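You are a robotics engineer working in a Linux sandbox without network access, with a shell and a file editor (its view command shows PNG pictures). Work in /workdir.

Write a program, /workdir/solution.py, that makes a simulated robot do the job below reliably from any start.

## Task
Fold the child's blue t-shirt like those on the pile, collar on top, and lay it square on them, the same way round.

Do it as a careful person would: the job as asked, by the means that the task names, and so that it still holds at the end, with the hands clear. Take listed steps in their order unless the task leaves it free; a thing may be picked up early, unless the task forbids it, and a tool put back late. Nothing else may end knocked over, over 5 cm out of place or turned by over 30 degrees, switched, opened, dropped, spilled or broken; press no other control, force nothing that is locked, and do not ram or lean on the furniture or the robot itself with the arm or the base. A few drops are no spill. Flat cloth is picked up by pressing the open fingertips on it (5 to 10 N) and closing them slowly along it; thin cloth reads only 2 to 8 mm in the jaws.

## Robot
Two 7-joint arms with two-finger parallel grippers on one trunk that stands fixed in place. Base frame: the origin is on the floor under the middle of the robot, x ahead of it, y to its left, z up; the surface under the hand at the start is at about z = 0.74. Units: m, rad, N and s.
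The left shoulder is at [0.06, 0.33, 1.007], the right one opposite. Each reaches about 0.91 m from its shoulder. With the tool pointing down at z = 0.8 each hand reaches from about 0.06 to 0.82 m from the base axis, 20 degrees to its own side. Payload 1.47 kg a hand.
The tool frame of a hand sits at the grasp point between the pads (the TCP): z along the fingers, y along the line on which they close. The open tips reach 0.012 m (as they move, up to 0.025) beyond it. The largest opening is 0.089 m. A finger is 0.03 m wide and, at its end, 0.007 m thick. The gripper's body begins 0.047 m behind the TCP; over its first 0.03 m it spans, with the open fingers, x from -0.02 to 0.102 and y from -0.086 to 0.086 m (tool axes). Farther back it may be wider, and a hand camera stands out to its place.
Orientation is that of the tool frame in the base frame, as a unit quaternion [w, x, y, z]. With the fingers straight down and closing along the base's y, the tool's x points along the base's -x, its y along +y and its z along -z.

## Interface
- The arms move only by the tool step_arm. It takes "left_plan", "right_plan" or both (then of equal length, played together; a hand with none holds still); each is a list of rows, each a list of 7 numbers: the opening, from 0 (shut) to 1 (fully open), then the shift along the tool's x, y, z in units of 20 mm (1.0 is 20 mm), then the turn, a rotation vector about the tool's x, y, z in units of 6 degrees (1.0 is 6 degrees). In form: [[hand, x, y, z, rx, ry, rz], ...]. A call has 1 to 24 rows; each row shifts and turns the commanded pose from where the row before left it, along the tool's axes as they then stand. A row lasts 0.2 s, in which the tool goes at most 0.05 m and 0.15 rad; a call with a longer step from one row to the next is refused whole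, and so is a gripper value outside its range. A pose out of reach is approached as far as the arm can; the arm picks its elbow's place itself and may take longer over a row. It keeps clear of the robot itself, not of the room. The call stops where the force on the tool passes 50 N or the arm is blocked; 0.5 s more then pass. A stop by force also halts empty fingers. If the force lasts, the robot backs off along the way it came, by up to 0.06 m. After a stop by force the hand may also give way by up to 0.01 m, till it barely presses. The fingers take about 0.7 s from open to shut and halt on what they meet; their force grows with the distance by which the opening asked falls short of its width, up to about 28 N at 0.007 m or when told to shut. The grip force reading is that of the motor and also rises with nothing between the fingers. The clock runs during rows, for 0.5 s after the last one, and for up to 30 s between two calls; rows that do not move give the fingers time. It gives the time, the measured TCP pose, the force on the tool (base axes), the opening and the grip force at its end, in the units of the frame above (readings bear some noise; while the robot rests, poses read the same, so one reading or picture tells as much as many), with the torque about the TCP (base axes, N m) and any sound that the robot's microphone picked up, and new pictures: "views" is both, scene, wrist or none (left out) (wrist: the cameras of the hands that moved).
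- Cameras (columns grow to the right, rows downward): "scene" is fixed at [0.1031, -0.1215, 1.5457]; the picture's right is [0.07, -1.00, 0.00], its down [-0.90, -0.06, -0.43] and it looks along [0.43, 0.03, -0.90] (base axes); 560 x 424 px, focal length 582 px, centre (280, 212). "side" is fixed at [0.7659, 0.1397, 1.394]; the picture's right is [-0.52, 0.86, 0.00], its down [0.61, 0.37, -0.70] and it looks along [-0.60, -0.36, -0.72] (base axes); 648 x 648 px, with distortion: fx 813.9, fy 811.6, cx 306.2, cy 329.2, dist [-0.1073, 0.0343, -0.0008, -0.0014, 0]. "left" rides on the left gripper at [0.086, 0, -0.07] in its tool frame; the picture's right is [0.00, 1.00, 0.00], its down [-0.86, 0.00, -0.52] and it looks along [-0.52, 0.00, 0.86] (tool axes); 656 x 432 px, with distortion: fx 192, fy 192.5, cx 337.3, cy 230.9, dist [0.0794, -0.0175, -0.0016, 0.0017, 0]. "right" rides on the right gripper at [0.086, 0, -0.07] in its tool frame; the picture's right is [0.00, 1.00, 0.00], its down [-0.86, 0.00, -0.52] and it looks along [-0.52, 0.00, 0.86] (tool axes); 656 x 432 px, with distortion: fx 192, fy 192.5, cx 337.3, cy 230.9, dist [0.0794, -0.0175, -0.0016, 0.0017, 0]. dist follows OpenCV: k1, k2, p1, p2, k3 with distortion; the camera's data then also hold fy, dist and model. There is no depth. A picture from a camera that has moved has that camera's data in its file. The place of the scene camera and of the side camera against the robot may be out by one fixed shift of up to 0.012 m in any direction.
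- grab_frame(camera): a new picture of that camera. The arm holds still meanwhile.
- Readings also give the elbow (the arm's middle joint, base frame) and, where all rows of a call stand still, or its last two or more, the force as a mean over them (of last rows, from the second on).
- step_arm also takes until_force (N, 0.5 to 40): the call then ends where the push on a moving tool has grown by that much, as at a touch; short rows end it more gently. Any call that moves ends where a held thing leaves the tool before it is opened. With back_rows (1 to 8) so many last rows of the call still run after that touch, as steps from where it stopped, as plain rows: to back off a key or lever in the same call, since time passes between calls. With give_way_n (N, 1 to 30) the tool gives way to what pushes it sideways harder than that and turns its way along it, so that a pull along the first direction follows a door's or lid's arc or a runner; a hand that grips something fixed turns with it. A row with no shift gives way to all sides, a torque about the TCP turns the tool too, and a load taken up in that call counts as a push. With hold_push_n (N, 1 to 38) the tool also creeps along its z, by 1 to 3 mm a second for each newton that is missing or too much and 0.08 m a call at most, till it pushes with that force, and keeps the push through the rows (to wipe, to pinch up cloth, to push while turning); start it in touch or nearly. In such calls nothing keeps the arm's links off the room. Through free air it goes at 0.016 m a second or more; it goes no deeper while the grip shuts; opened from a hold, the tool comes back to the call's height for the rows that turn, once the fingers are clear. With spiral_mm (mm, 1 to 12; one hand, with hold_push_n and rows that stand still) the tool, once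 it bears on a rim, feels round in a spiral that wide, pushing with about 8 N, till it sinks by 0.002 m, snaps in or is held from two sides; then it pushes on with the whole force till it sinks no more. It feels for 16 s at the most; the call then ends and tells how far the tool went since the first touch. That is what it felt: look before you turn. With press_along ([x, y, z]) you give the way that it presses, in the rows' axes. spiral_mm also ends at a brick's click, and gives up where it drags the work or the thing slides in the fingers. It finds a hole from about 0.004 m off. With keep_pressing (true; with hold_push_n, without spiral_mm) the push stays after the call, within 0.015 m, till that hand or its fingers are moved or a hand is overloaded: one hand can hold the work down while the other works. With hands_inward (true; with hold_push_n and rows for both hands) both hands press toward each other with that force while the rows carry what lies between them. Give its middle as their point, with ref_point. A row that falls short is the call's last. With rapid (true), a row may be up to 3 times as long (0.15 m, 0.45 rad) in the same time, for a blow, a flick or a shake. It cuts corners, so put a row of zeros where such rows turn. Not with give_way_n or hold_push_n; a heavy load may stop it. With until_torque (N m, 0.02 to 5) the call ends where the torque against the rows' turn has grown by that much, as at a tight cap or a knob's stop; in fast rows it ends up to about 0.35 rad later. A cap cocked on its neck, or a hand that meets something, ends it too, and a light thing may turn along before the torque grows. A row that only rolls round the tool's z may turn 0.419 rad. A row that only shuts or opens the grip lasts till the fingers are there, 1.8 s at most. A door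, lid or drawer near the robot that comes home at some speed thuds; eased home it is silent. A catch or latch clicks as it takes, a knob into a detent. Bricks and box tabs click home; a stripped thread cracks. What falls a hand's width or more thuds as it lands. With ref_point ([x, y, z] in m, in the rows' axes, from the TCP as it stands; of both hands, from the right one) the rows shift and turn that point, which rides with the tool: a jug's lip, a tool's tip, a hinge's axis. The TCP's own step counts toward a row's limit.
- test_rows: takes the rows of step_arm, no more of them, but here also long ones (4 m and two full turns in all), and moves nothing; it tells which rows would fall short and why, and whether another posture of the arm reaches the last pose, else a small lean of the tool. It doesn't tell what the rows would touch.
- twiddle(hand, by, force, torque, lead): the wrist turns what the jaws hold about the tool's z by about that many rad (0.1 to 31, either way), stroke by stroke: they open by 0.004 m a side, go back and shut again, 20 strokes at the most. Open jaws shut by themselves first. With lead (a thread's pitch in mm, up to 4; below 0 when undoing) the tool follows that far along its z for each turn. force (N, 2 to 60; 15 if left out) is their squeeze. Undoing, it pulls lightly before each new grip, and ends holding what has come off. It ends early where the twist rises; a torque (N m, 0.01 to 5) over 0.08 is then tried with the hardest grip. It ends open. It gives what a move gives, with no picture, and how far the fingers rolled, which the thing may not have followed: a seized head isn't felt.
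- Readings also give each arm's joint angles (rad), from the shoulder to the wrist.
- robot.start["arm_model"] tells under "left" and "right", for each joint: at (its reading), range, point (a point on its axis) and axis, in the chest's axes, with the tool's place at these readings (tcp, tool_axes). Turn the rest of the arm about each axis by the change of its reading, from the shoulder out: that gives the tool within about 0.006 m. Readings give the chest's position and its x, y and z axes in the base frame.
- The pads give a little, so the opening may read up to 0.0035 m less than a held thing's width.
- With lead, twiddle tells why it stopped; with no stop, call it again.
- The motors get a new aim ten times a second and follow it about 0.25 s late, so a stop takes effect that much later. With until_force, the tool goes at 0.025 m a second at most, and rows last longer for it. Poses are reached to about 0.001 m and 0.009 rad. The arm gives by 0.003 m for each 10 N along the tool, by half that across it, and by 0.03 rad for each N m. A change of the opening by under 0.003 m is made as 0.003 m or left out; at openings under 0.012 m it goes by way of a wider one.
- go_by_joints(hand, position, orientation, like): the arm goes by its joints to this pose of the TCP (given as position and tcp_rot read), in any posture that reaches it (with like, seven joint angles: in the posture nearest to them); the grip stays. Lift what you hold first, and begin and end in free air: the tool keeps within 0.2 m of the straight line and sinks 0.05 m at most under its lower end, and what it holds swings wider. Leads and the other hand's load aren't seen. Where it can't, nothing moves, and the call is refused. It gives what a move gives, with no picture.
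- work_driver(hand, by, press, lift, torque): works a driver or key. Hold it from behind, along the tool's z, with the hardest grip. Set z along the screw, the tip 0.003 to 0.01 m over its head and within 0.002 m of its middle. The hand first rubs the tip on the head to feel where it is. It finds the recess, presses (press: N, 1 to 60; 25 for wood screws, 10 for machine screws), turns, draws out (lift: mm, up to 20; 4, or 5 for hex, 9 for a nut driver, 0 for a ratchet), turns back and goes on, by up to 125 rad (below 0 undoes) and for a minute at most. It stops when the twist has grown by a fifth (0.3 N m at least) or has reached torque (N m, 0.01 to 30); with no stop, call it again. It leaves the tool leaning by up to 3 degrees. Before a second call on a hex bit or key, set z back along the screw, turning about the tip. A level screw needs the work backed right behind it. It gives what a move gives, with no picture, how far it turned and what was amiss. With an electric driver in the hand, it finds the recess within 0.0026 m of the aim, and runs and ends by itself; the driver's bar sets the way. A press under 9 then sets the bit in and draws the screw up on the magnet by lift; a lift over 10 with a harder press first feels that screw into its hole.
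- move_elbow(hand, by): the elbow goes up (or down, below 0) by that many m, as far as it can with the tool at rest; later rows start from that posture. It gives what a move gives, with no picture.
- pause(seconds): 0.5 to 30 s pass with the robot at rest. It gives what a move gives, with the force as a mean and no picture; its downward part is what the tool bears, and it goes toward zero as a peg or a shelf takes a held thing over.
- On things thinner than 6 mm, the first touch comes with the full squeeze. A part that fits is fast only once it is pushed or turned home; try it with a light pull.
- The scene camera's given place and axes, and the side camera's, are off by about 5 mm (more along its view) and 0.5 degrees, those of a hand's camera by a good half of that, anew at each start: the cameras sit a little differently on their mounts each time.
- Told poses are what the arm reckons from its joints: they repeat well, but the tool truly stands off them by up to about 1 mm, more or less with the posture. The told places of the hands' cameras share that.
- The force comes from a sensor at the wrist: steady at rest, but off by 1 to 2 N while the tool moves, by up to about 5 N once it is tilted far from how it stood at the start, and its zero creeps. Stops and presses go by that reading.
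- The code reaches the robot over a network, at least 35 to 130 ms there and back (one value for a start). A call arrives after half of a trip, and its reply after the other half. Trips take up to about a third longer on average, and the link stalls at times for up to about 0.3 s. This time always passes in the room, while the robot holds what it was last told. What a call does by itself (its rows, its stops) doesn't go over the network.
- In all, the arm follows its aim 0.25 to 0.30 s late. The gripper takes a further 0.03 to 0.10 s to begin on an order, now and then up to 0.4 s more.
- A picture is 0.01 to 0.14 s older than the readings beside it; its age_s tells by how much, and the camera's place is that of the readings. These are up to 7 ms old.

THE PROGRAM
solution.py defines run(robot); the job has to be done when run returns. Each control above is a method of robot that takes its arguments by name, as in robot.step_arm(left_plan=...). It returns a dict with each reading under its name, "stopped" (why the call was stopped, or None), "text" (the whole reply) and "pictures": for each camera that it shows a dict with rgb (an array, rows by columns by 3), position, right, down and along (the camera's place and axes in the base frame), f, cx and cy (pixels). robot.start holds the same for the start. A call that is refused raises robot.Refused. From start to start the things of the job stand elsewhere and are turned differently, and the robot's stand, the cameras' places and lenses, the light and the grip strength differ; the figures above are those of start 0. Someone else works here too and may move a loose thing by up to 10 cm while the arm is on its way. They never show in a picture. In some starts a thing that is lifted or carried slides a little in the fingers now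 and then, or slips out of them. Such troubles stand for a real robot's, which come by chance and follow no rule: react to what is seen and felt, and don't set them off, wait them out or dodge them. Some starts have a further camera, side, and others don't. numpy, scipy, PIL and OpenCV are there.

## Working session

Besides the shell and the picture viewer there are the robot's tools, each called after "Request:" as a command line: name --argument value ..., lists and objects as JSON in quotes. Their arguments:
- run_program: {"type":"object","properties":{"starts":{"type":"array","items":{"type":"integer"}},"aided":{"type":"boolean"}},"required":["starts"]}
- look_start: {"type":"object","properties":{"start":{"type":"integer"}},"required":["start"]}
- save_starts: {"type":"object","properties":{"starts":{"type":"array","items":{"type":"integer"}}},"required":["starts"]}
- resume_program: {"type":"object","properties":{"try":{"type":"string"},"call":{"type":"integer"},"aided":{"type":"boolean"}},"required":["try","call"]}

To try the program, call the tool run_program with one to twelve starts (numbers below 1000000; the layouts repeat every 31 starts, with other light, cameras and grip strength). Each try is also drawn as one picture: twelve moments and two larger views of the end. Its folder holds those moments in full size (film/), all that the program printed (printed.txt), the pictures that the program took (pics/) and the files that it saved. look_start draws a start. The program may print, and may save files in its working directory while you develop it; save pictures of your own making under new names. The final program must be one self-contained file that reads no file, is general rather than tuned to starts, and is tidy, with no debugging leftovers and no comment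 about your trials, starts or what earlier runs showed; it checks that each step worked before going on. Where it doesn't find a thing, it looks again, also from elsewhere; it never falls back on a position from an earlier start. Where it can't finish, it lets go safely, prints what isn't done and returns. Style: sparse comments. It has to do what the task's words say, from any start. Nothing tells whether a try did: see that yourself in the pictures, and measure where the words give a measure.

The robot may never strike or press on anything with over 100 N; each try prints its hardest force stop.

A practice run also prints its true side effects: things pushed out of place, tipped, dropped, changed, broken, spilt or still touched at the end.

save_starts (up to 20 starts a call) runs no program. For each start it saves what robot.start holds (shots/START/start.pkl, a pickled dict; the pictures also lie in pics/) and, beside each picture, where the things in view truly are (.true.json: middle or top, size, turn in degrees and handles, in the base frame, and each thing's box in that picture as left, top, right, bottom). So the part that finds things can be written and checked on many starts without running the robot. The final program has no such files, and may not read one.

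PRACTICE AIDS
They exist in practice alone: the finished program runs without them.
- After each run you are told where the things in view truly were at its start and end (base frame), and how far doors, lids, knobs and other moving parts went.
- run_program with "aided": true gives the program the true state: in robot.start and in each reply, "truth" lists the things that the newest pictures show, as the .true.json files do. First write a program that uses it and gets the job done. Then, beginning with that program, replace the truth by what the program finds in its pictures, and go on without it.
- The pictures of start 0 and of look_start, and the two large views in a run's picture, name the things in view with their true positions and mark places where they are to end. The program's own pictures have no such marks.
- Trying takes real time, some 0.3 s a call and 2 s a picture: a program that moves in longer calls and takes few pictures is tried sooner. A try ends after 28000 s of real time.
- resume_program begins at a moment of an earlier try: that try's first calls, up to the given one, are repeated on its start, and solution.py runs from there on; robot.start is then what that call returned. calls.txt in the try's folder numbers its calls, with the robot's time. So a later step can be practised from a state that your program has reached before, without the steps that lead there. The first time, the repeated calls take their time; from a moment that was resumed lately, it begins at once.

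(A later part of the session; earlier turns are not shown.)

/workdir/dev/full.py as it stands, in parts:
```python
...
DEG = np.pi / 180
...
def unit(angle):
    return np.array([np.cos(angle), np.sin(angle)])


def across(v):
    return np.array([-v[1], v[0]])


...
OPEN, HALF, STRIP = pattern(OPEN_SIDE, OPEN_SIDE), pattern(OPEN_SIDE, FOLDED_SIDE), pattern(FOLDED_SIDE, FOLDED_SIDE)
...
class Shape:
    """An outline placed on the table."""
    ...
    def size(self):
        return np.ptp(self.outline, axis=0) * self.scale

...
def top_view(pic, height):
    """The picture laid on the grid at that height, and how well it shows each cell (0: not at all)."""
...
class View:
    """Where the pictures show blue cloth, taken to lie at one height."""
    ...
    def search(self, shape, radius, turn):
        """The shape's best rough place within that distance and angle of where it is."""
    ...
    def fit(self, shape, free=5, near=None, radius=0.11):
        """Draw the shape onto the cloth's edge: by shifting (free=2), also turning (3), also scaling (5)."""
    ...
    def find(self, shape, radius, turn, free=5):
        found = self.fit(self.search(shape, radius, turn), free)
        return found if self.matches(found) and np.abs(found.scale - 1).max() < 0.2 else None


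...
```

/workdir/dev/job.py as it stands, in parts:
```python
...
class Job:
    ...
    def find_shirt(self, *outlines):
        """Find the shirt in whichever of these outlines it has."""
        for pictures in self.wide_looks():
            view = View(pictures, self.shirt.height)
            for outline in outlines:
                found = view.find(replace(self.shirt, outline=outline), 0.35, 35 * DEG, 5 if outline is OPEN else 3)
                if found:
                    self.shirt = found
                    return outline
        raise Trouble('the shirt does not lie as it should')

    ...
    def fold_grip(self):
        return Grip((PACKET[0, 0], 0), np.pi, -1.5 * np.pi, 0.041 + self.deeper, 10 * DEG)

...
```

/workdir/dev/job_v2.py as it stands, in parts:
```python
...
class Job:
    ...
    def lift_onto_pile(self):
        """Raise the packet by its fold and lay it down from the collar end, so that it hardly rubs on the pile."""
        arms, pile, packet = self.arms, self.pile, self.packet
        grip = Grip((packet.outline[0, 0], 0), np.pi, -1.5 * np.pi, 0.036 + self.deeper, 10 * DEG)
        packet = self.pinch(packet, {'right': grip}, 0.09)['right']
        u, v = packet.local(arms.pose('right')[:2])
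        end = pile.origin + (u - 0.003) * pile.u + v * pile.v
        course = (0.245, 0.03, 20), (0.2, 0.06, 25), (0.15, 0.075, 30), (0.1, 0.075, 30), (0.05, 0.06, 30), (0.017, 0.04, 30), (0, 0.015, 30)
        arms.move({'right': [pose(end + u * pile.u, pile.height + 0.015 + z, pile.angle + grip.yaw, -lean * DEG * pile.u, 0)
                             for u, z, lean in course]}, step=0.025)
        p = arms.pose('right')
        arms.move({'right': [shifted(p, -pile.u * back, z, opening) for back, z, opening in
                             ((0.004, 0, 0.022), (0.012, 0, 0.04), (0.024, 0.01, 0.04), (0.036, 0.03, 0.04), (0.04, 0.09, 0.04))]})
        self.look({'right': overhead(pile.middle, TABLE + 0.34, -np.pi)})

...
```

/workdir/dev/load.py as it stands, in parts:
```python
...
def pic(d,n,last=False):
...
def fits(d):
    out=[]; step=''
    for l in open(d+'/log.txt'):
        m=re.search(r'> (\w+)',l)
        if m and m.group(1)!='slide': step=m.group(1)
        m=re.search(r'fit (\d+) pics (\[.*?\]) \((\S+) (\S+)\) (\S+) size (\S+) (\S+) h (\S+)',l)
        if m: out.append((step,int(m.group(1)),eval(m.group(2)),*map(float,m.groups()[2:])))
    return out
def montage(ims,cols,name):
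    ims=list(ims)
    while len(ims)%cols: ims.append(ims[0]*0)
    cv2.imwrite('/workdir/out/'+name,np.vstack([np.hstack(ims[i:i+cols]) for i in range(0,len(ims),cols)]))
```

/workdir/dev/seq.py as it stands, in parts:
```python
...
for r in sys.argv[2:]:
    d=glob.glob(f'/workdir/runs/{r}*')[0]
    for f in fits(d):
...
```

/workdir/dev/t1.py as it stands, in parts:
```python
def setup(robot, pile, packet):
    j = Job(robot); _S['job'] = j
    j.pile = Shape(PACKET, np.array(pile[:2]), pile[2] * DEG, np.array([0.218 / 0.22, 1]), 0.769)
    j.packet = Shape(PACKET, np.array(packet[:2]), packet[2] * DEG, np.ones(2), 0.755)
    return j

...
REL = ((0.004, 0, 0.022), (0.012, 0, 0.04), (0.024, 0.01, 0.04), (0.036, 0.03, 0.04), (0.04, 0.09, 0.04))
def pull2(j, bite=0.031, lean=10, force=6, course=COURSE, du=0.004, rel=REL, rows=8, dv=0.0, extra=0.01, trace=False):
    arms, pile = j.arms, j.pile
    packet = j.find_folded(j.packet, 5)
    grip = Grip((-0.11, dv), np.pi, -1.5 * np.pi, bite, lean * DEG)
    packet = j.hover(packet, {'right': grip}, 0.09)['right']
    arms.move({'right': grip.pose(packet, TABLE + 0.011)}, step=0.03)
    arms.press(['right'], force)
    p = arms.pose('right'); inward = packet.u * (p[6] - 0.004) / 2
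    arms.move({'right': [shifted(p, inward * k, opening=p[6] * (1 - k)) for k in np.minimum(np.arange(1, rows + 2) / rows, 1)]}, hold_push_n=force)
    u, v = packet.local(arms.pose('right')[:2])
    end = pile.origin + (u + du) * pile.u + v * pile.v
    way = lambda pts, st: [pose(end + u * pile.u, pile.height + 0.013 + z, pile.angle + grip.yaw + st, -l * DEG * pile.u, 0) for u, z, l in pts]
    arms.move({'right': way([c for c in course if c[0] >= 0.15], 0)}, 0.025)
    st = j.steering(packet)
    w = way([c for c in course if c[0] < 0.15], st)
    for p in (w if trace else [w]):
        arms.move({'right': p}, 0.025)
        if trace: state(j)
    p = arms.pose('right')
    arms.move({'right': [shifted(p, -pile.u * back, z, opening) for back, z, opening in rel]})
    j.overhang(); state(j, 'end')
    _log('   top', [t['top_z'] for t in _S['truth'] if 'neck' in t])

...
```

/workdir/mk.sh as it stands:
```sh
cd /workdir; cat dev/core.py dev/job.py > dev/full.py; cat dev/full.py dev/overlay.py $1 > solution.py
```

View /workdir/out/f.png

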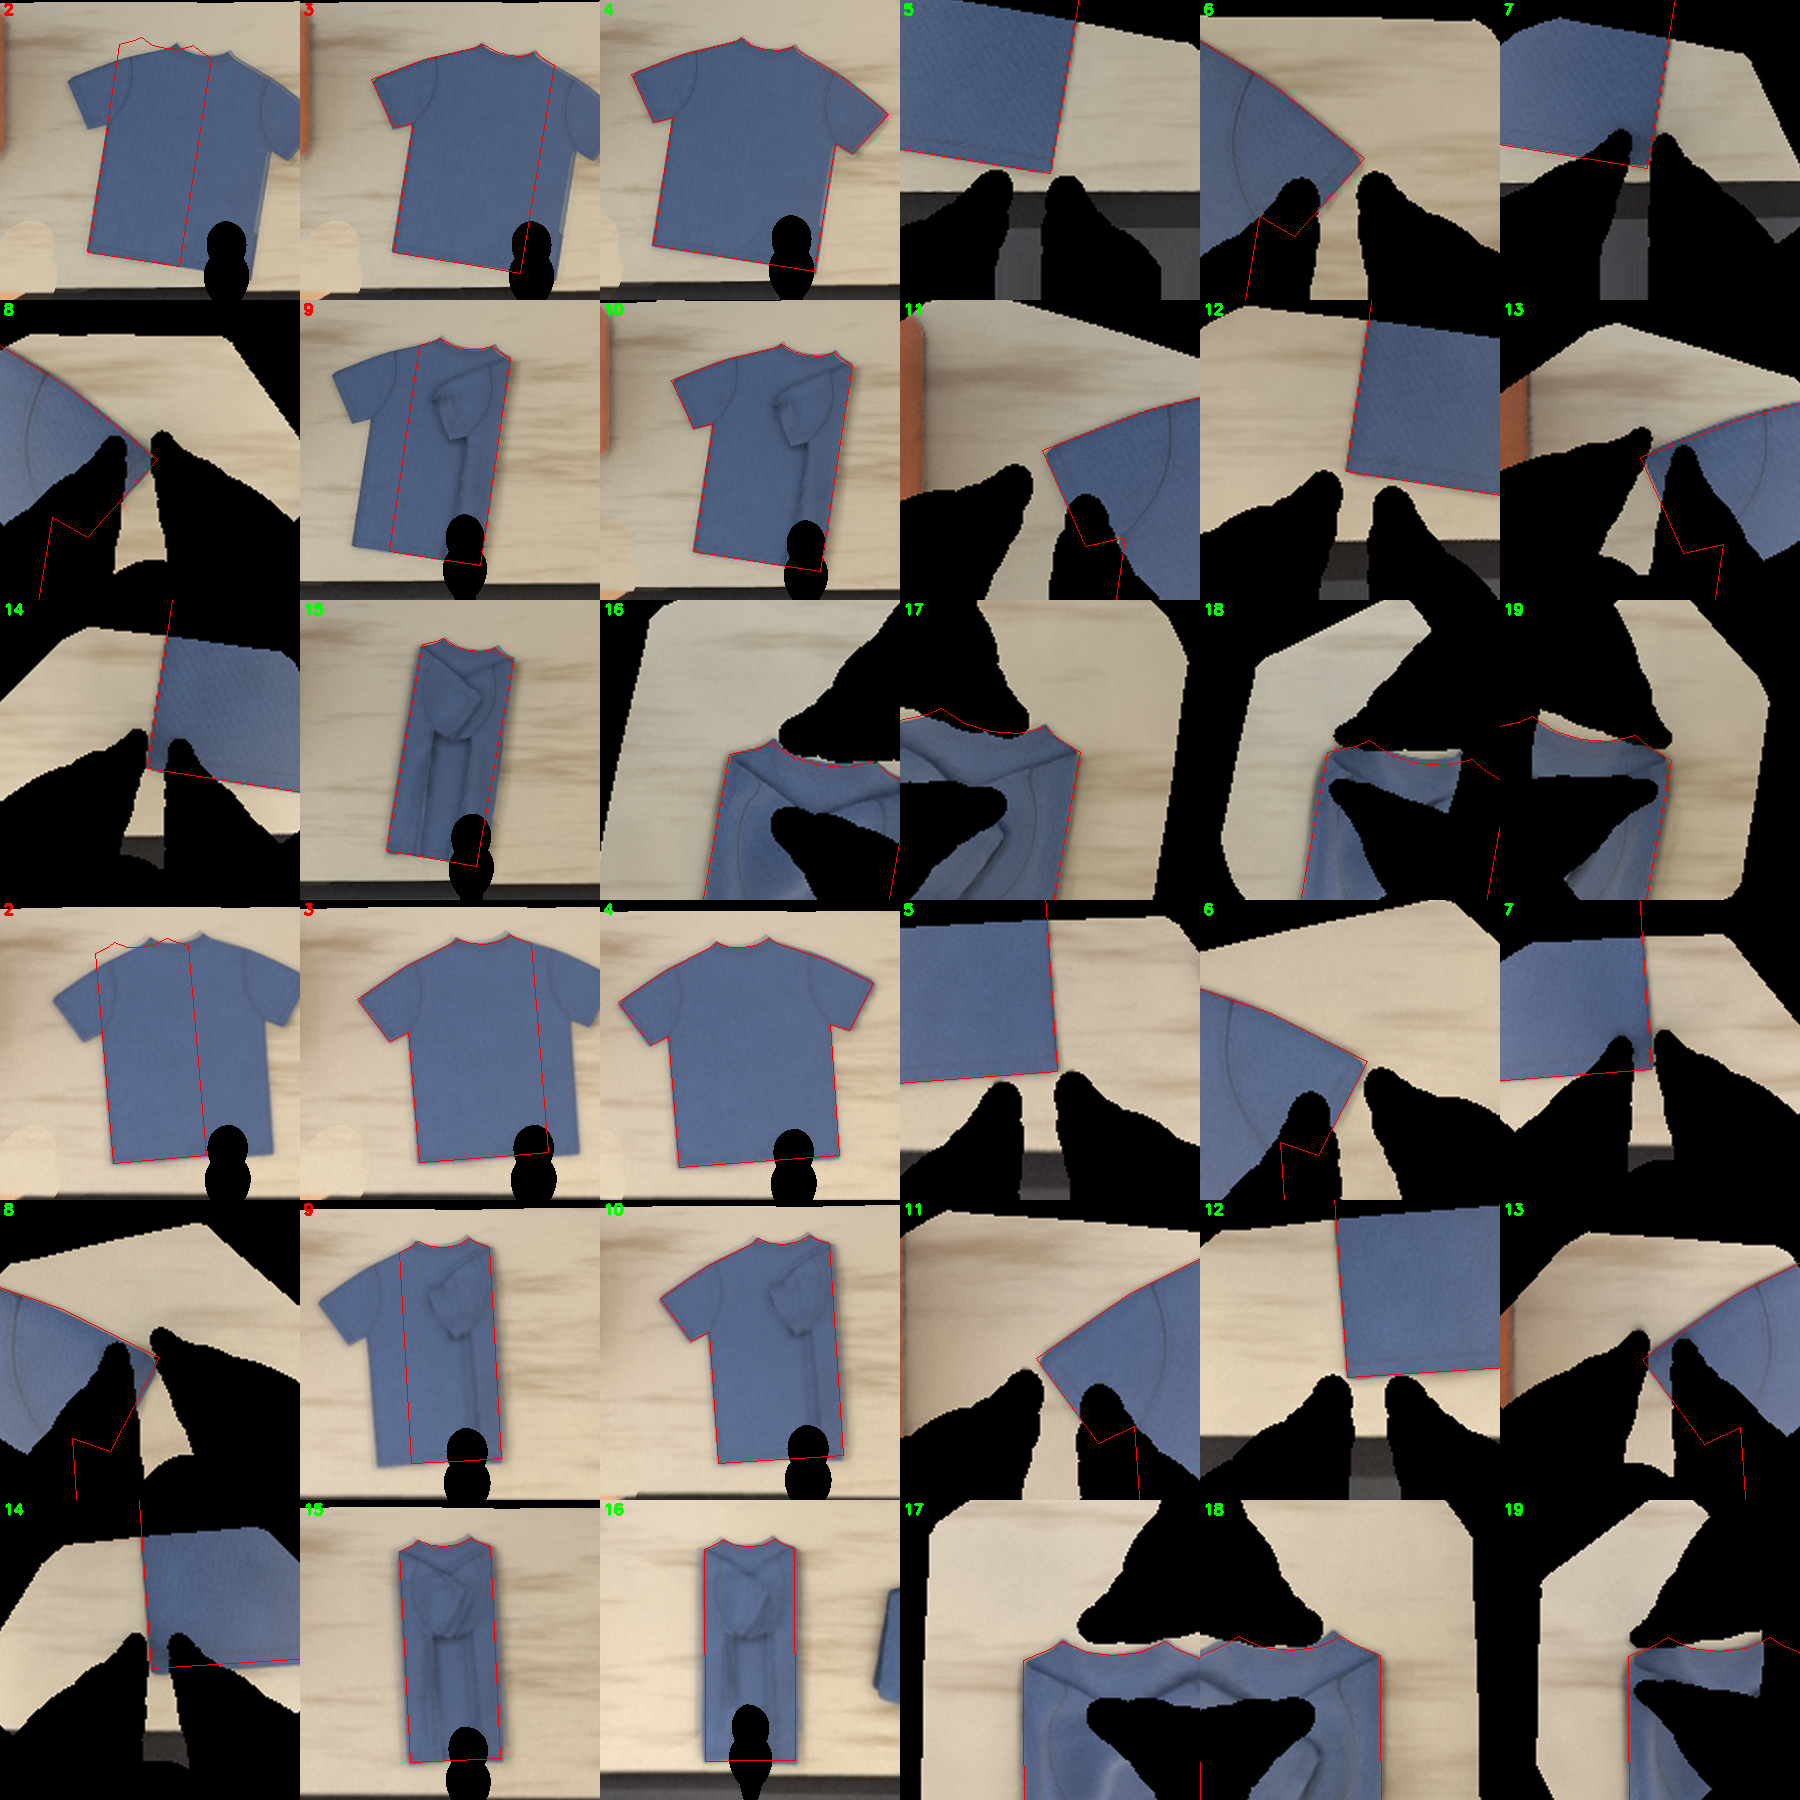

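```bash
cd /workdir && ls runs/052_start100/film runs/052_start100/pics | tr '\n' ' ' | cut -c1-1500; cd dev; cat > e16.py <<'E'
from load import *
# strip pictures, enlarged, for the given runs
ims=[]
for d in sum([sorted(glob.glob(f'/workdir/runs/{r}*')) for r in sys.argv[1:]],[]):
    F=fits(d); L=open(d+'/log.txt').read().split('\n'); i=[i for i,l in enumerate(L) if '> fold_across' in l][0]
    k=int(re.search(r'fit (\d+)',[l for l in L[:i] if ' fit ' in l][-1]).group(1)); f=[x for x in F if x[1]==k][0]
    u=S.unit(f[5]*S.DEG); v=S.across(u); c=np.array(f[3:5])+0.22*u
    g=np.mgrid[0:480,0:260]; G=c+((240-g[0])[...,None]*u+(130-g[1])[...,None]*v)*0.001
    old=S.GRID; S.GRID=G; P=[pic(d,n) for n in f[2]]; tot=W=0
    for p in P: rgb,w=S.top_view(p,0.745); tot,W=tot+rgb*w[...,None],W+w
    S.GRID=old; rgb=tot/np.maximum(W,1e-9)[...,None]
    m=np.median(rgb[100:300,80:180].reshape(-1,3),axis=0); im=np.uint8(np.clip((rgb-m)*2.5+m*125/m.mean(),0,255))[...,::-1].copy()
    for x in (130-94,130+94): cv2.line(im,(x,0),(x,480),(0,0,255),1)
    cv2.putText(im,d.split('/')[-1].replace('start',''),(3,16),0,0.6,(0,0,255),2); ims.append(im)
montage(ims,6,'m.png')
E
python e16.py 052 048
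```

```text
runs/052_start100/film: 00_0s.png 01_11s.png 02_24s.png 03_38s.png 04_51s.png 05_63s.png 06_82s.png 07_98s.png 08_114s.png 09_134s.png 10_151s.png 11_159s.png  runs/052_start100/pics: 000_left.json 000_left.png 000_right.json 000_right.png 000_scene.json 000_scene.png 000_side.json 000_side.png 004_left.json 004_left.png 005_right.json 005_right.png 007_right.json 007_right.png 010_right.json 010_right.png 012_right.json 012_right.png 015_left.json 015_left.png 016_right.json 016_right.png 021_left.json 021_left.png 022_right.json 022_right.png 026_left.json 026_left.png 027_right.json 027_right.png 036_left.json 036_left.png 037_right.json 037_right.png 041_left.json 041_left.png 042_right.json 042_right.png 047_left.json 047_left.png 048_right.json 048_right.png 057_left.json 057_left.png 058_right.json 058_right.png 064_left.json 064_left.png 065_right.json 065_right.png 069_left.json 069_left.png 070_right.json 070_right.png 075_left.json 075_left.png 076_right.json 076_right.png 084_right.json 084_right.png 087_right.json 087_right.png 091_right.json 091_right.png 102_right.json 102_right.png 104_right.json 104_right.png 107_right.json 107_right.png 108_right.json 108_right.png 111_right.json 111_right.png 115_right.json 115_right.png 120_right.json 120_right.png 
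```

View /workdir/out/m.png

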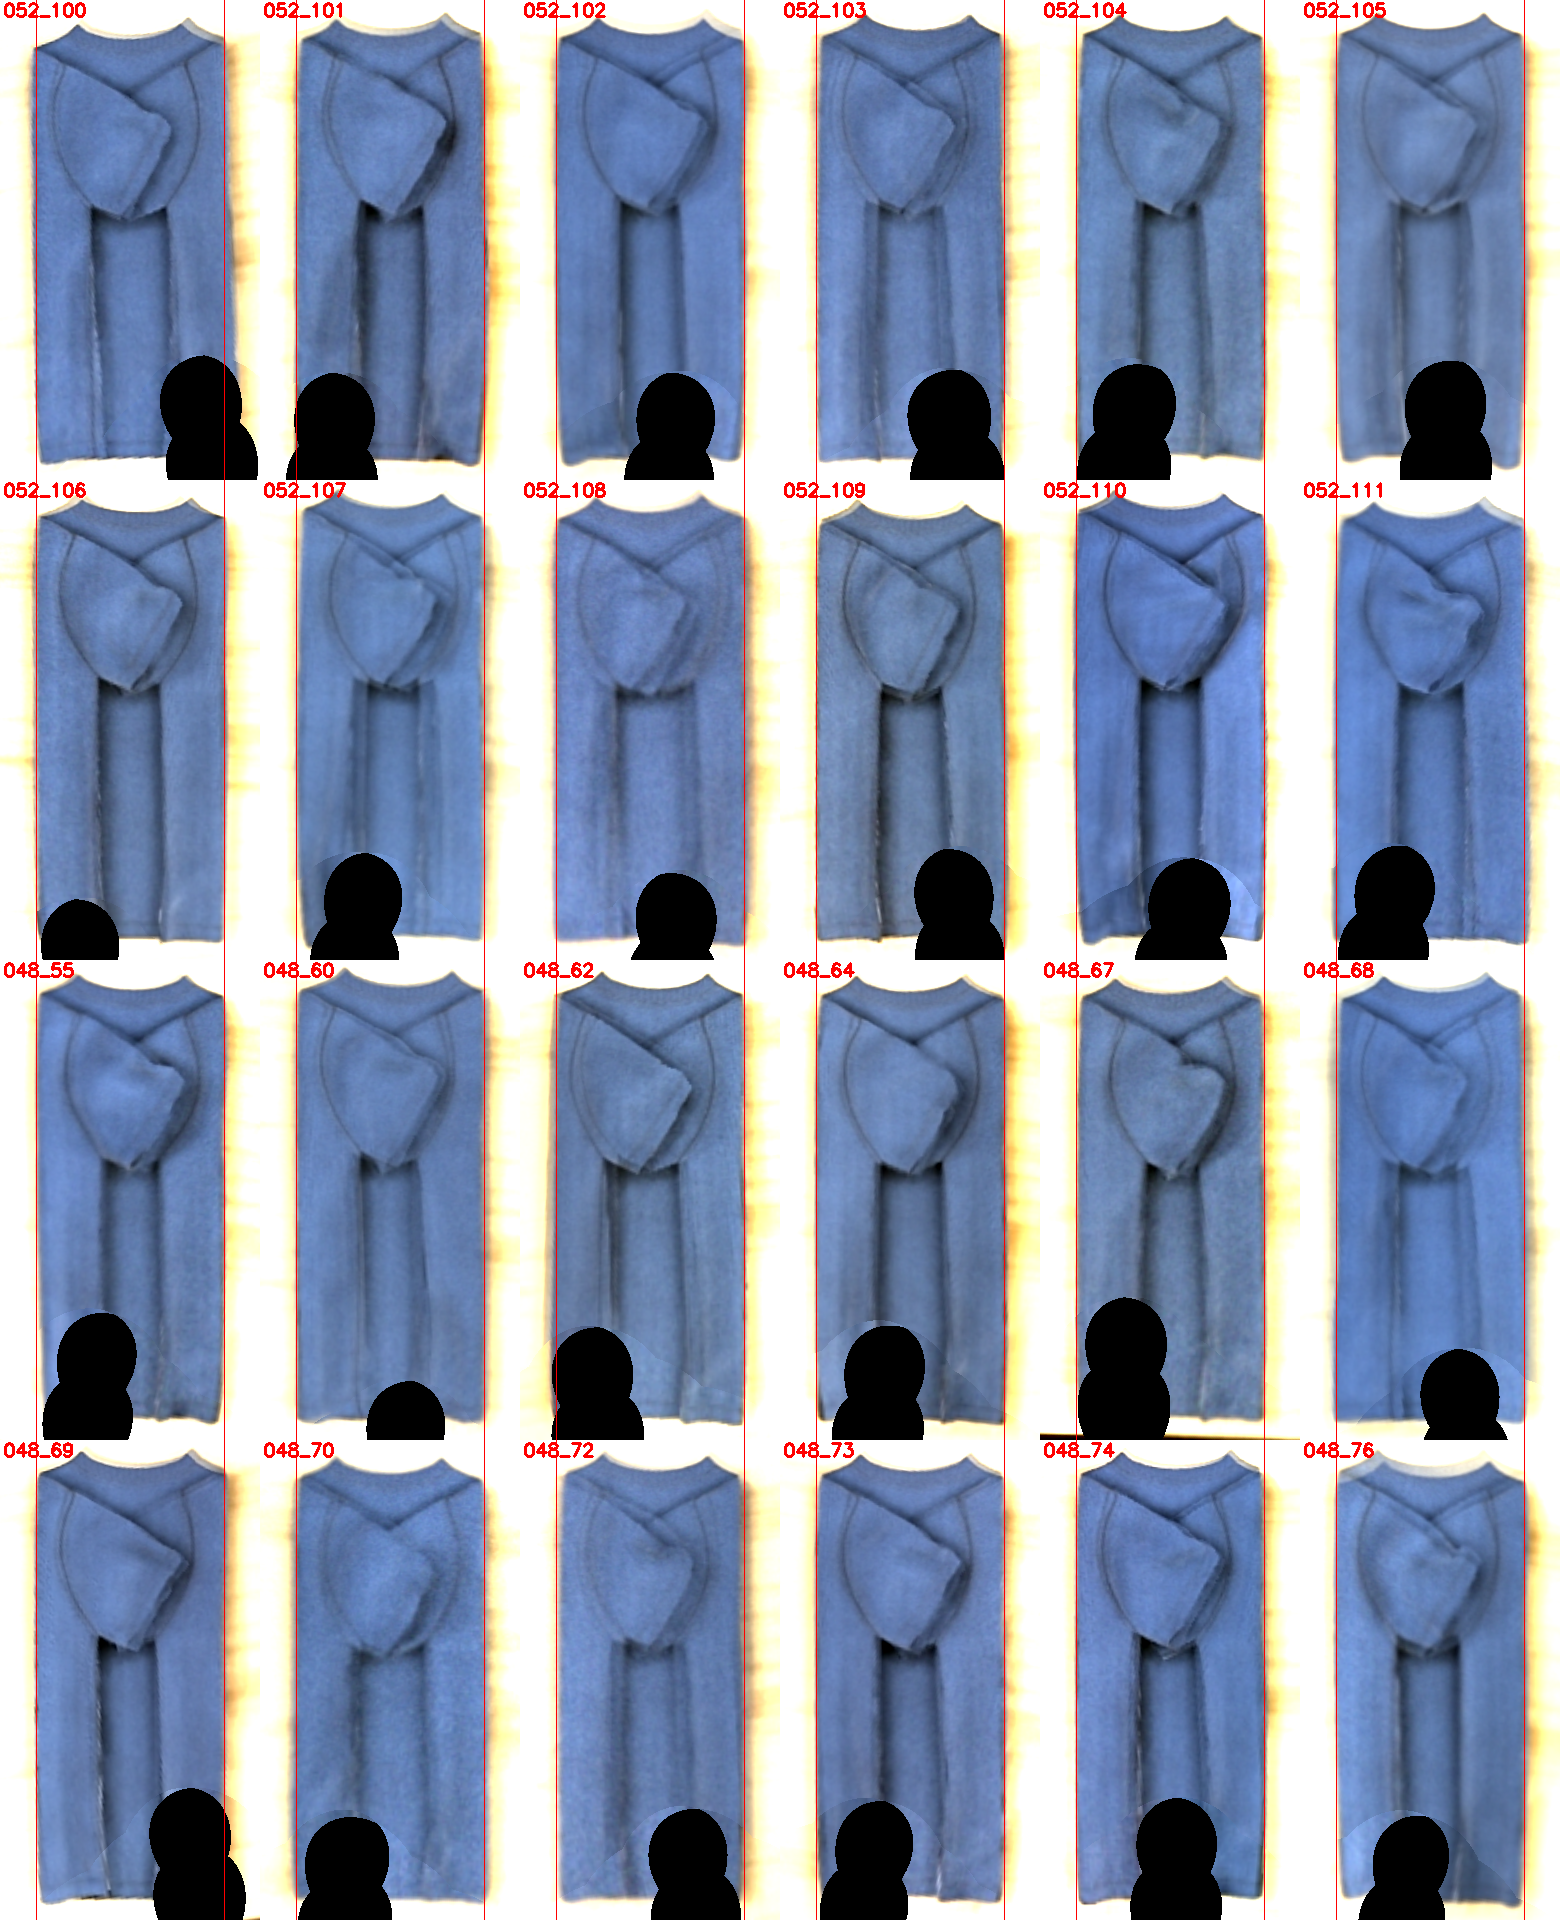

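```bash
cd /workdir/dev && cat > e17.py <<'E'
from load import *
import ast
rows=[]
for d in sum([sorted(glob.glob(f'/workdir/runs/{r}_*')) for r in sys.argv[1:]],[]):
    F=fits(d); L=open(d+'/log.txt').read().split('\n')
    sh=[l for l in L if '  shirt (' in l][0]; sl,sw=map(float,re.search(r'size (\S+) (\S+)',sh).groups())
    pl=[l for l in L if '  pile (' in l][0]; pL,pw,ph=map(float,re.search(r'size (\S+) (\S+) h (\S+)',pl).groups())
    pk=[l for l in L if '  packet (' in l][0]; kL,kw=map(float,re.search(r'size (\S+) (\S+)',pk).groups())
    hem=[x for x in F if x[0]=='fold_across' and len(x[2])==2 and x[7]!=F[0][7]]
    i=[i for i,l in enumerate(L) if '> fold_across' in l][0]
    k=int(re.search(r'fit (\d+)',[l for l in L[:i] if ' fit ' in l][-1]).group(1)); f=[x for x in F if x[1]==k][0]
    shp=S.Shape(S.STRIP,np.array(f[3:5]),f[5]*S.DEG,np.array([f[6]/0.44,1]),0.742)
    ws=[S.View([pic(d,n)],0.744).fit(shp,5).size[1] for n in f[2]]
    W=[re.findall(r' w (\S+)',l) for l in L[:i] if ' call ' in l and 'w 0.00' in l]
    W=[W[0],W[3]] if len(W)==6 else [[0,0],[0,0]]
    rows.append([sl,sw,pL,pw,np.mean(ws),kL,kw,float(W[0][0]),float(W[0][1]),float(W[1][1]),float(W[1][0])]); print(d.split('/')[-1].ljust(13),*['%6.1f'%(x*1000) for x in rows[-1]])
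R=np.array(rows)*1000; print(R.mean(0).round(1),R.std(0).round(1),sep='\n'); print(np.corrcoef(R.T)[[4,5,6]].round(2))
A=np.c_[np.ones(len(R)),R[:,1]-R[:,1].mean(),R[:,3]-R[:,3].mean()]
for j in 4,6: b=np.linalg.lstsq(A,R[:,j],rcond=None)[0]; print(b.round(2),(R[:,j]-A@b).std().round(1))
A=np.c_[np.ones(len(R)),R[:,0]-R[:,0].mean(),R[:,2]-R[:,2].mean()]; j=5; b=np.linalg.lstsq(A,R[:,j],rcond=None)[0]; print(b.round(2),(R[:,j]-A@b).std().round(1))
E
python e17.py 043 048 052
```

```text
043_start55    444.0  522.0  218.0  180.0  189.3  221.0  190.0    3.7    2.1    2.8    2.3
043_start57    449.0  523.0  216.0  178.0  182.8  216.0  186.0    3.6    3.6    3.6    2.9
043_start58    445.0  525.0  219.0  180.0  187.4  220.0  186.0    4.4    2.8    3.7    2.8
043_start60    449.0  521.0  217.0  179.0  189.1  224.0  189.0    4.5    3.2    2.7    2.5
043_start62    445.0  515.0  220.0  181.0  195.4  222.0  196.0    3.9    3.9    2.8    2.8
043_start64    442.0  519.0  217.0  180.0  188.8  224.0  193.0    4.3    2.9    2.9    2.9
043_start65    446.0  526.0  217.0  179.0  191.0  225.0  192.0    4.8    2.0    2.8    2.8
043_start69    449.0  524.0  217.0  179.0  187.3  220.0  188.0    5.2    3.6    3.2    2.9
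043_start71    443.0  518.0  217.0  179.0  186.3  219.0  187.0    2.4    4.1    3.7    2.4
043_start75    444.0  522.0  216.0  178.0  190.0  220.0  192.0    3.2    2.8    4.4    2.8
043_start83    442.0  519.0  218.0  180.0  187.3  219.0  190.0    4.1    1.9    5.7    2.4
043_start87    443.0  523.0  219.0  181.0  189.5  225.0  190.0    5.3    2.0    2.5    2.0
048_start55    444.0  523.0  218.0  180.0  184.5  221.0  187.0    3.7    2.3    2.8    2.3
048_start60    449.0  522.0  217.0  179.0  188.9  223.0  189.0    3.2    3.2    2.7    2.7
048_start62    445.0  515.0  220.0  182.0  195.9  220.0  194.0    4.4    3.9    2.8    2.8
048_start64    442.0  519.0  220.0  181.0  188.7  224.0  191.0    4.0    2.9    3.2    3.6
048_start67    441.0  520.0  217.0  179.0  183.9  219.0  183.0    4.8    2.4    4.5    2.4
048_start68    444.0  509.0  216.0  178.0  195.6  221.0  197.0    5.3    2.4    2.4    1.9
048_start69    449.0  524.0  217.0  178.0  187.4  221.0  192.0    4.0    2.9    2.9    2.9
048_start70    441.0  513.0  218.0  180.0  193.3  219.0  194.0    4.1    2.4    2.4    3.7
048_start72    444.0  513.0  219.0  180.0  188.0  218.0  188.0    4.4    2.9    3.1    3.1
048_start73    443.0  522.0  218.0  180.0  186.4  219.0  189.0    4.0    2.5    3.1    1.9
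048_start74    446.0  522.0  218.0  180.0  187.7  226.0  188.0    3.9    3.6    3.6    2.3
048_start76    442.0  523.0  220.0  182.0  187.3  218.0  186.0    3.9    2.7    2.7    2.3
052_start100   437.0  519.0  220.0  181.0  195.5  219.0  209.0    2.9    2.3    2.9    2.3
052_start101   442.0  519.0  219.0  181.0  188.1  223.0  196.0    3.6    2.0    2.8    4.1
052_start102   440.0  520.0  218.0  180.0  187.0  221.0  189.0    2.7    2.1    3.3    2.1
052_start103   443.0  515.0  218.0  180.0  191.5  224.0  194.0    4.3    2.9    4.3    2.4
052_start104   444.0  519.0  218.0  180.0  186.6  221.0  186.0    4.9    2.3    3.5    2.3
052_start105   445.0  518.0  218.0  180.0  191.6  226.0  191.0    3.2    2.4    2.9    2.4
052_start106   443.0  523.0  219.0  180.0  186.6  223.0  185.0    5.3    2.5    4.0    2.7
052_start107   448.0  515.0  218.0  180.0  192.6  219.0  190.0    2.9    2.9    3.3    2.4
052_start108   443.0  511.0  218.0  180.0  199.3  230.0  205.0    4.7    2.8    2.8    3.7
052_start109   436.0  517.0  219.0  180.0  186.8  222.0  188.0    4.3    2.5    4.3    2.8
052_start110   446.0  526.0  219.0  181.0  188.3  220.0  188.0    4.4    2.8    3.6    2.0
052_start111   437.0  520.0  219.0  180.0  188.1  220.0  193.0    2.9    2.4    4.0    2.4
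[443.8 519.6 218.1 179.9 189.3 221.4 190.9   4.    2.7   3.3   2.6]
[3.2 4.1 1.1 1.  3.6 2.8 5.1 0.8 0.6 0.7 0.5]
[[-0.06 -0.63  0.21  0.24  1.    0.39  0.82  0.06  0.07 -0.41  0.19]
 [ 0.05 -0.1   0.02  0.09  0.39  1.    0.31  0.26 -0.09 -0.24  0.22]
 [-0.28 -0.49  0.19  0.17  0.82  0.31  1.   -0.13 -0.09 -0.33  0.27]]
[189.28  -0.54   0.7 ] 2.7
[190.86  -0.59   0.69] 4.4
[2.2144e+02 6.0000e-02 1.2000e-01] 2.8
```

```bash
cd /workdir && python - <<'E'
s=open('dev/job.py').read()
s=s.replace("""                found = view.find(replace(self.shirt, outline=outline), 0.35, 35 * DEG, 5 if outline is OPEN else 3)
""","""                shape = replace(self.shirt, outline=outline)
                found = view.find(shape, 0.35, 35 * DEG, 3) or (outline is OPEN and view.find(shape, 0.35, 35 * DEG, 5))
""")
s=s.replace("0.041 + self.deeper, 10 * DEG)","0.036 + self.deeper, 10 * DEG)")
open('dev/job.py','w').write(s)
s=open('dev/t1.py').read()
s=s.replace("extra=0.01, trace=False):","extra=0.01, trace=False, frac=(1, 1, 1, 1, 1), fixed=None):")
s=s.replace("    w = way([c for c in course if c[0] < 0.15], st)","    st = st if fixed is None else fixed * DEG\n    w = [way([c], st * f)[0] for c, f in zip([c for c in course if c[0] < 0.15], frac)]")
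open('dev/t1.py','w').write(s)
E
tail -22 runs/052_start111/log.txt | cut -c1-150 | grep -E 'pile|packet'; tail -20 runs/052_start111/calls.txt | tr '\n' ';'; tail -22 runs/052_start110/log.txt | cut -c1-150 | grep -E 'pile|packet'; tail -20 runs/052_start110/calls.txt | tr '\n' ';'
```

```text
 144.5   pile (0.344 -0.430) 3.6 size 0.219 0.180 h 0.768
 147.1   packet (0.621 -0.415) 4.0 size 0.218 0.192 h 0.755
 147.1 > set_behind_pile
 150.9 > draw_onto_pile
90 136.6 s step_arm;91 140.6 s step_arm;92 142.2 s step_arm;93 144.5 s step_arm;94 144.5 s grab_frame;95 147.1 s step_arm;96 147.1 s grab_frame;97 150.9 s step_arm;98 151.0 s grab_frame;99 151.3 s grab_frame;100 152.7 s step_arm;101 154.1 s step_arm;102 154.1 s grab_frame;103 156.7 s step_arm;104 159.1 s step_arm;105 159.1 s grab_frame;106 161.9 s step_arm;107 163.7 s step_arm;108 166.7 s step_arm;109 166.7 s grab_frame; 143.1   pile (0.414 -0.395) 2.2 size 0.219 0.181 h 0.768
 145.6   packet (0.686 -0.389) 2.1 size 0.219 0.187 h 0.755
 145.6 > set_behind_pile
 149.7 > draw_onto_pile
87 137.7 s step_arm;88 138.9 s step_arm;89 140.1 s step_arm;90 143.1 s step_arm;91 143.2 s grab_frame;92 145.6 s step_arm;93 145.7 s grab_frame;94 149.7 s step_arm;95 149.8 s grab_frame;96 150.1 s grab_frame;97 151.5 s step_arm;98 152.9 s step_arm;99 152.9 s grab_frame;100 155.6 s step_arm;101 158.8 s step_arm;102 158.9 s grab_frame;103 161.7 s step_arm;104 163.6 s step_arm;105 166.6 s step_arm;106 166.6 s grab_frame;
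```

```bash
cd /workdir && cat >> dev/t1.py <<'E'
S111 = (0.344, -0.430, 3.6), (0.621, -0.415, 4)
S110 = (0.414, -0.395, 2.2), (0.686, -0.389, 2)
E
cat > dev/t.py <<'E'
def trial(robot):
    pull2(setup(robot, *S110), bite=0.036, force=9.5, du=0.000, fixed=12, trace=True)
E
sh mk.sh "dev/t1.py dev/t.py"
```

```text
(no output)
```

Request:
resume_program --try "052_start110" --call 91 --aided true

```text
start 110: the program ran to its end; ended at 170 s after 23 calls; force stops 0; side effects: none; picture: runs/053_start110/film.png
truly, at the start (base frame, m): small blue t-shirt middle [0.491, 0.096, 0.742], its own corners (two of the hem, then the upper outer ends) [[0.286, -0.102, 0.742], [0.238, 0.227, 0.742], [0.568, 0.362, 0.743], [0.641, -0.137, 0.743]], the middle of its top edge [0.692, 0.125, 0.742], 100% lying open; folded blue t-shirt middle [0.414, -0.394, 0.771], turned -89.0 degrees
truly, at the end (base frame, m): small blue t-shirt middle [0.414, -0.392, 0.794], its own corners (two of the hem, then the upper outer ends) [[0.496, -0.339, 0.791], [0.502, -0.408, 0.794], [0.475, -0.388, 0.787], [0.458, -0.426, 0.796]], the middle of its top edge [0.524, -0.381, 0.783], 27% lying open; folded blue t-shirt middle [0.413, -0.394, 0.771], turned -89.0 degrees; folded blue t-shirt middle [0.424, -0.39, 0.75], turned -91.0 degrees
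```

```bash
cd /workdir && cat > dev/t.py <<'E'
def trial(robot):
    pull2(setup(robot, *S110), bite=0.036, force=9.5, du=0.000, fixed=12, trace=True, frac=(1, 1, 1, 0.5, 0))
E
sh mk.sh "dev/t1.py dev/t.py"
```

```text
(no output)
```

Request:
resume_program --try "052_start110" --call 91 --aided true

```text
start 110: the program ran to its end; ended at 170 s after 23 calls; force stops 0; side effects: none; picture: runs/054_start110/film.png
truly, at the start (base frame, m): small blue t-shirt middle [0.491, 0.096, 0.742], its own corners (two of the hem, then the upper outer ends) [[0.286, -0.102, 0.742], [0.238, 0.227, 0.742], [0.568, 0.362, 0.743], [0.641, -0.137, 0.743]], the middle of its top edge [0.692, 0.125, 0.742], 100% lying open; folded blue t-shirt middle [0.414, -0.394, 0.771], turned -89.0 degrees
truly, at the end (base frame, m): small blue t-shirt middle [0.41, -0.395, 0.794], its own corners (two of the hem, then the upper outer ends) [[0.493, -0.345, 0.791], [0.496, -0.412, 0.793], [0.471, -0.394, 0.788], [0.453, -0.431, 0.796]], the middle of its top edge [0.52, -0.39, 0.783], 27% lying open; folded blue t-shirt middle [0.413, -0.394, 0.771], turned -89.0 degrees; folded blue t-shirt middle [0.424, -0.39, 0.75], turned -91.0 degrees
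```

```bash
cd /workdir && cat > dev/t.py <<'E'
def trial(robot):
    pull2(setup(robot, *S110), bite=0.036, force=9.5, du=0.000, fixed=0, trace=True)
E
sh mk.sh "dev/t1.py dev/t.py"
```

```text
(no output)
```

Request:
resume_program --try "052_start110" --call 91 --aided true

```text
start 110: the program ran to its end; ended at 169 s after 23 calls; force stops 0; side effects: none; picture: runs/055_start110/film.png
truly, at the start (base frame, m): small blue t-shirt middle [0.491, 0.096, 0.742], its own corners (two of the hem, then the upper outer ends) [[0.286, -0.102, 0.742], [0.238, 0.227, 0.742], [0.568, 0.362, 0.743], [0.641, -0.137, 0.743]], the middle of its top edge [0.692, 0.125, 0.742], 100% lying open; folded blue t-shirt middle [0.414, -0.394, 0.771], turned -89.0 degrees
truly, at the end (base frame, m): small blue t-shirt middle [0.413, -0.393, 0.794], its own corners (two of the hem, then the upper outer ends) [[0.496, -0.343, 0.791], [0.501, -0.412, 0.794], [0.475, -0.392, 0.787], [0.457, -0.429, 0.796]], the middle of its top edge [0.526, -0.386, 0.782], 27% lying open; folded blue t-shirt middle [0.413, -0.394, 0.771], turned -89.0 degrees; folded blue t-shirt middle [0.424, -0.39, 0.75], turned -91.0 degrees
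```

```bash
cd /workdir && for r in 053 054 055; do grep -E 'steer|ST|top \[' runs/${r}_*/log.txt | cut -c1-200; done; cd dev; python g3.py 052_start110 053 054 055
```

```text
 158.8    steer 1.4 pic 3 before -2 true neck [227.0, -11.0]
 160.1   ST  hand [28, 0] w 0.0064 centre [89, -2] neck [183, -8] 2 hem [[156, 40], [153, -30]] cor [[-9, 75], [-7, -71], [177, 88], [181, -92]]
 161.4   ST  hand [-24, 0] w 0.0064 centre [49, 0] neck [142, 2] 20 hem [[131, 48], [130, -23]] cor [[-60, 72], [-48, -76], [138, 99], [153, -83]]
 162.4   ST  hand [-67, -1] w 0.0064 centre [11, 2] neck [117, 8] 37 hem [[95, 52], [97, -18]] cor [[-101, 74], [-83, -82], [102, 104], [124, -77]]
 163.6   ST  hand [-83, 0] w 0.0064 centre [-1, 3] neck [110, 10] 43 hem [[84, 53], [86, -16]] cor [[-113, 77], [-94, -84], [92, 104], [114, -72]]
 164.4   ST  hand [-74, 0] w 0.0064 centre [0, 3] neck [110, 10] 43 hem [[84, 53], [87, -16]] cor [[-113, 75], [-94, -83], [92, 105], [115, -74]]
 169.3   ST end hand [-62, 3] w 0.0888 centre [0, 3] neck [110, 10] 43 hem [[84, 53], [87, -16]] cor [[-113, 76], [-94, -84], [92, 105], [115, -74]]
 169.3    top [0.822]
 158.7    steer 9.7 pic 3 before -2 true neck [220.0, -20.0]
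 160.1   ST  hand [27, 0] w 0.0048 centre [88, -7] neck [176, -20] 2 hem [[155, 32], [150, -38]] cor [[-4, 80], [-1, -77], [172, -104], [179, 76]]
 161.3   ST  hand [-22, -1] w 0.0048 centre [46, -4] neck [137, -8] 23 hem [[127, 40], [128, -28]] cor [[-54, 79], [-43, -82], [140, 89], [147, -93]]
 162.4   ST  hand [-66, -1] w 0.0048 centre [8, -1] neck [116, 0] 40 hem [[92, 47], [93, -22]] cor [[-95, 82], [-82, -84], [104, 96], [117, -88]]
 163.6   ST  hand [-83, 0] w 0.0048 centre [-4, 0] neck [106, 1] 43 hem [[81, 47], [81, -20]] cor [[-106, 84], [-99, -85], [93, 97], [105, -85]]
 164.4   ST  hand [-73, -1] w 0.0048 centre [-3, 0] neck [106, 1] 43 hem [[81, 47], [81, -20]] cor [[-100, 82], [-98, -83], [93, 97], [106, -85]]
 169.6   ST end hand [-61, 2] w 0.0888 centre [-4, 0] neck [106, 1] 43 hem [[81, 47], [81, -20]] cor [[-111, 82], [-101, -85], [93, 97], [106, -85]]
 169.6    top [0.817]
 157.3    steer -4.8 pic 3 before -2 true neck [225.0, -2.0]
 158.8   ST  hand [28, -1] w 0.0044 centre [89, -2] neck [183, -6] 2 hem [[155, 41], [152, -30]] cor [[-12, -70], [-1, 81], [176, 86], [186, -87]]
 160.8   ST  hand [-22, 1] w 0.0044 centre [50, -1] neck [141, -4] 17 hem [[131, 43], [132, -29]] cor [[-52, -73], [-46, 84], [145, 91], [152, -91]]
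 161.9   ST  hand [-65, -1] w 0.0044 centre [12, 1] neck [118, 2] 35 hem [[96, 47], [97, -24]] cor [[-87, -81], [-87, 83], [107, 96], [123, -84]]
 163.0   ST  hand [-82, 0] w 0.0044 centre [-1, 2] neck [112, 5] 42 hem [[84, 49], [86, -20]] cor [[-102, 83], [-97, -84], [95, 97], [111, -78]]
 163.9   ST  hand [-72, 0] w 0.0044 centre [0, 2] neck [112, 5] 42 hem [[84, 49], [86, -20]] cor [[-98, 83], [-97, -82], [95, 98], [112, -80]]
 169.0   ST end hand [-62, 3] w 0.0884 centre [-1, 2] neck [112, 5] 42 hem [[84, 49], [86, -20]] cor [[-110, 83], [-97, -84], [95, 98], [112, -79]]
 169.0    top [0.819]
```

View /workdir/out/m.png

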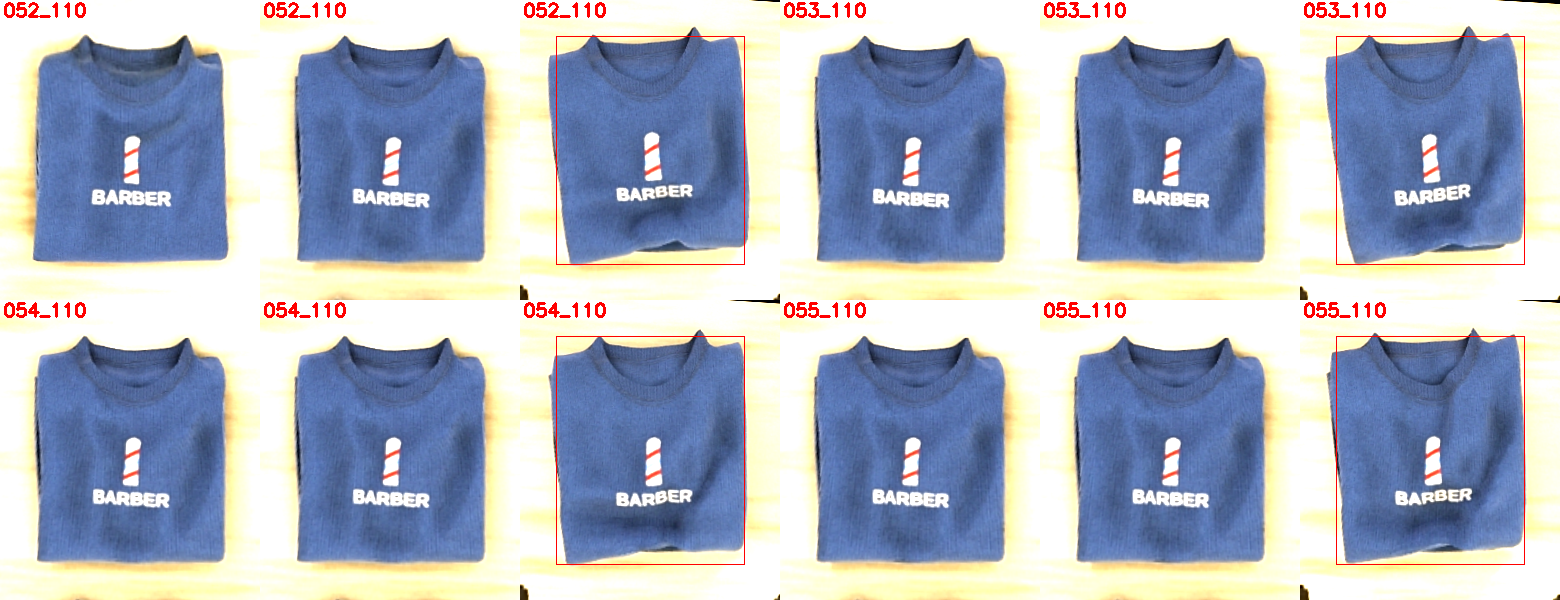

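```bash
cd /workdir && python - <<'E'
import cv2,numpy as np,glob
def two(d):
    fs=sorted(glob.glob(d+'/pics/*.png'))
    import re
    L=open(d+'/log.txt').read()
    n=[int(x) for x in re.findall(r'pics \[(\d+), (\d+)\]',L)[-1]]
    fs=[f for f in fs if not f.split('/')[-1].startswith('000')]
    ims=[cv2.imread(fs[k-1]) for k in n]
    return np.hstack([np.uint8(255*(im/255.)**0.7) for im in ims])
cv2.imwrite('out/m.png',np.vstack([two('runs/052_start%d'%s) for s in (100,108,104)]))
E
```

```text
(no output)
```

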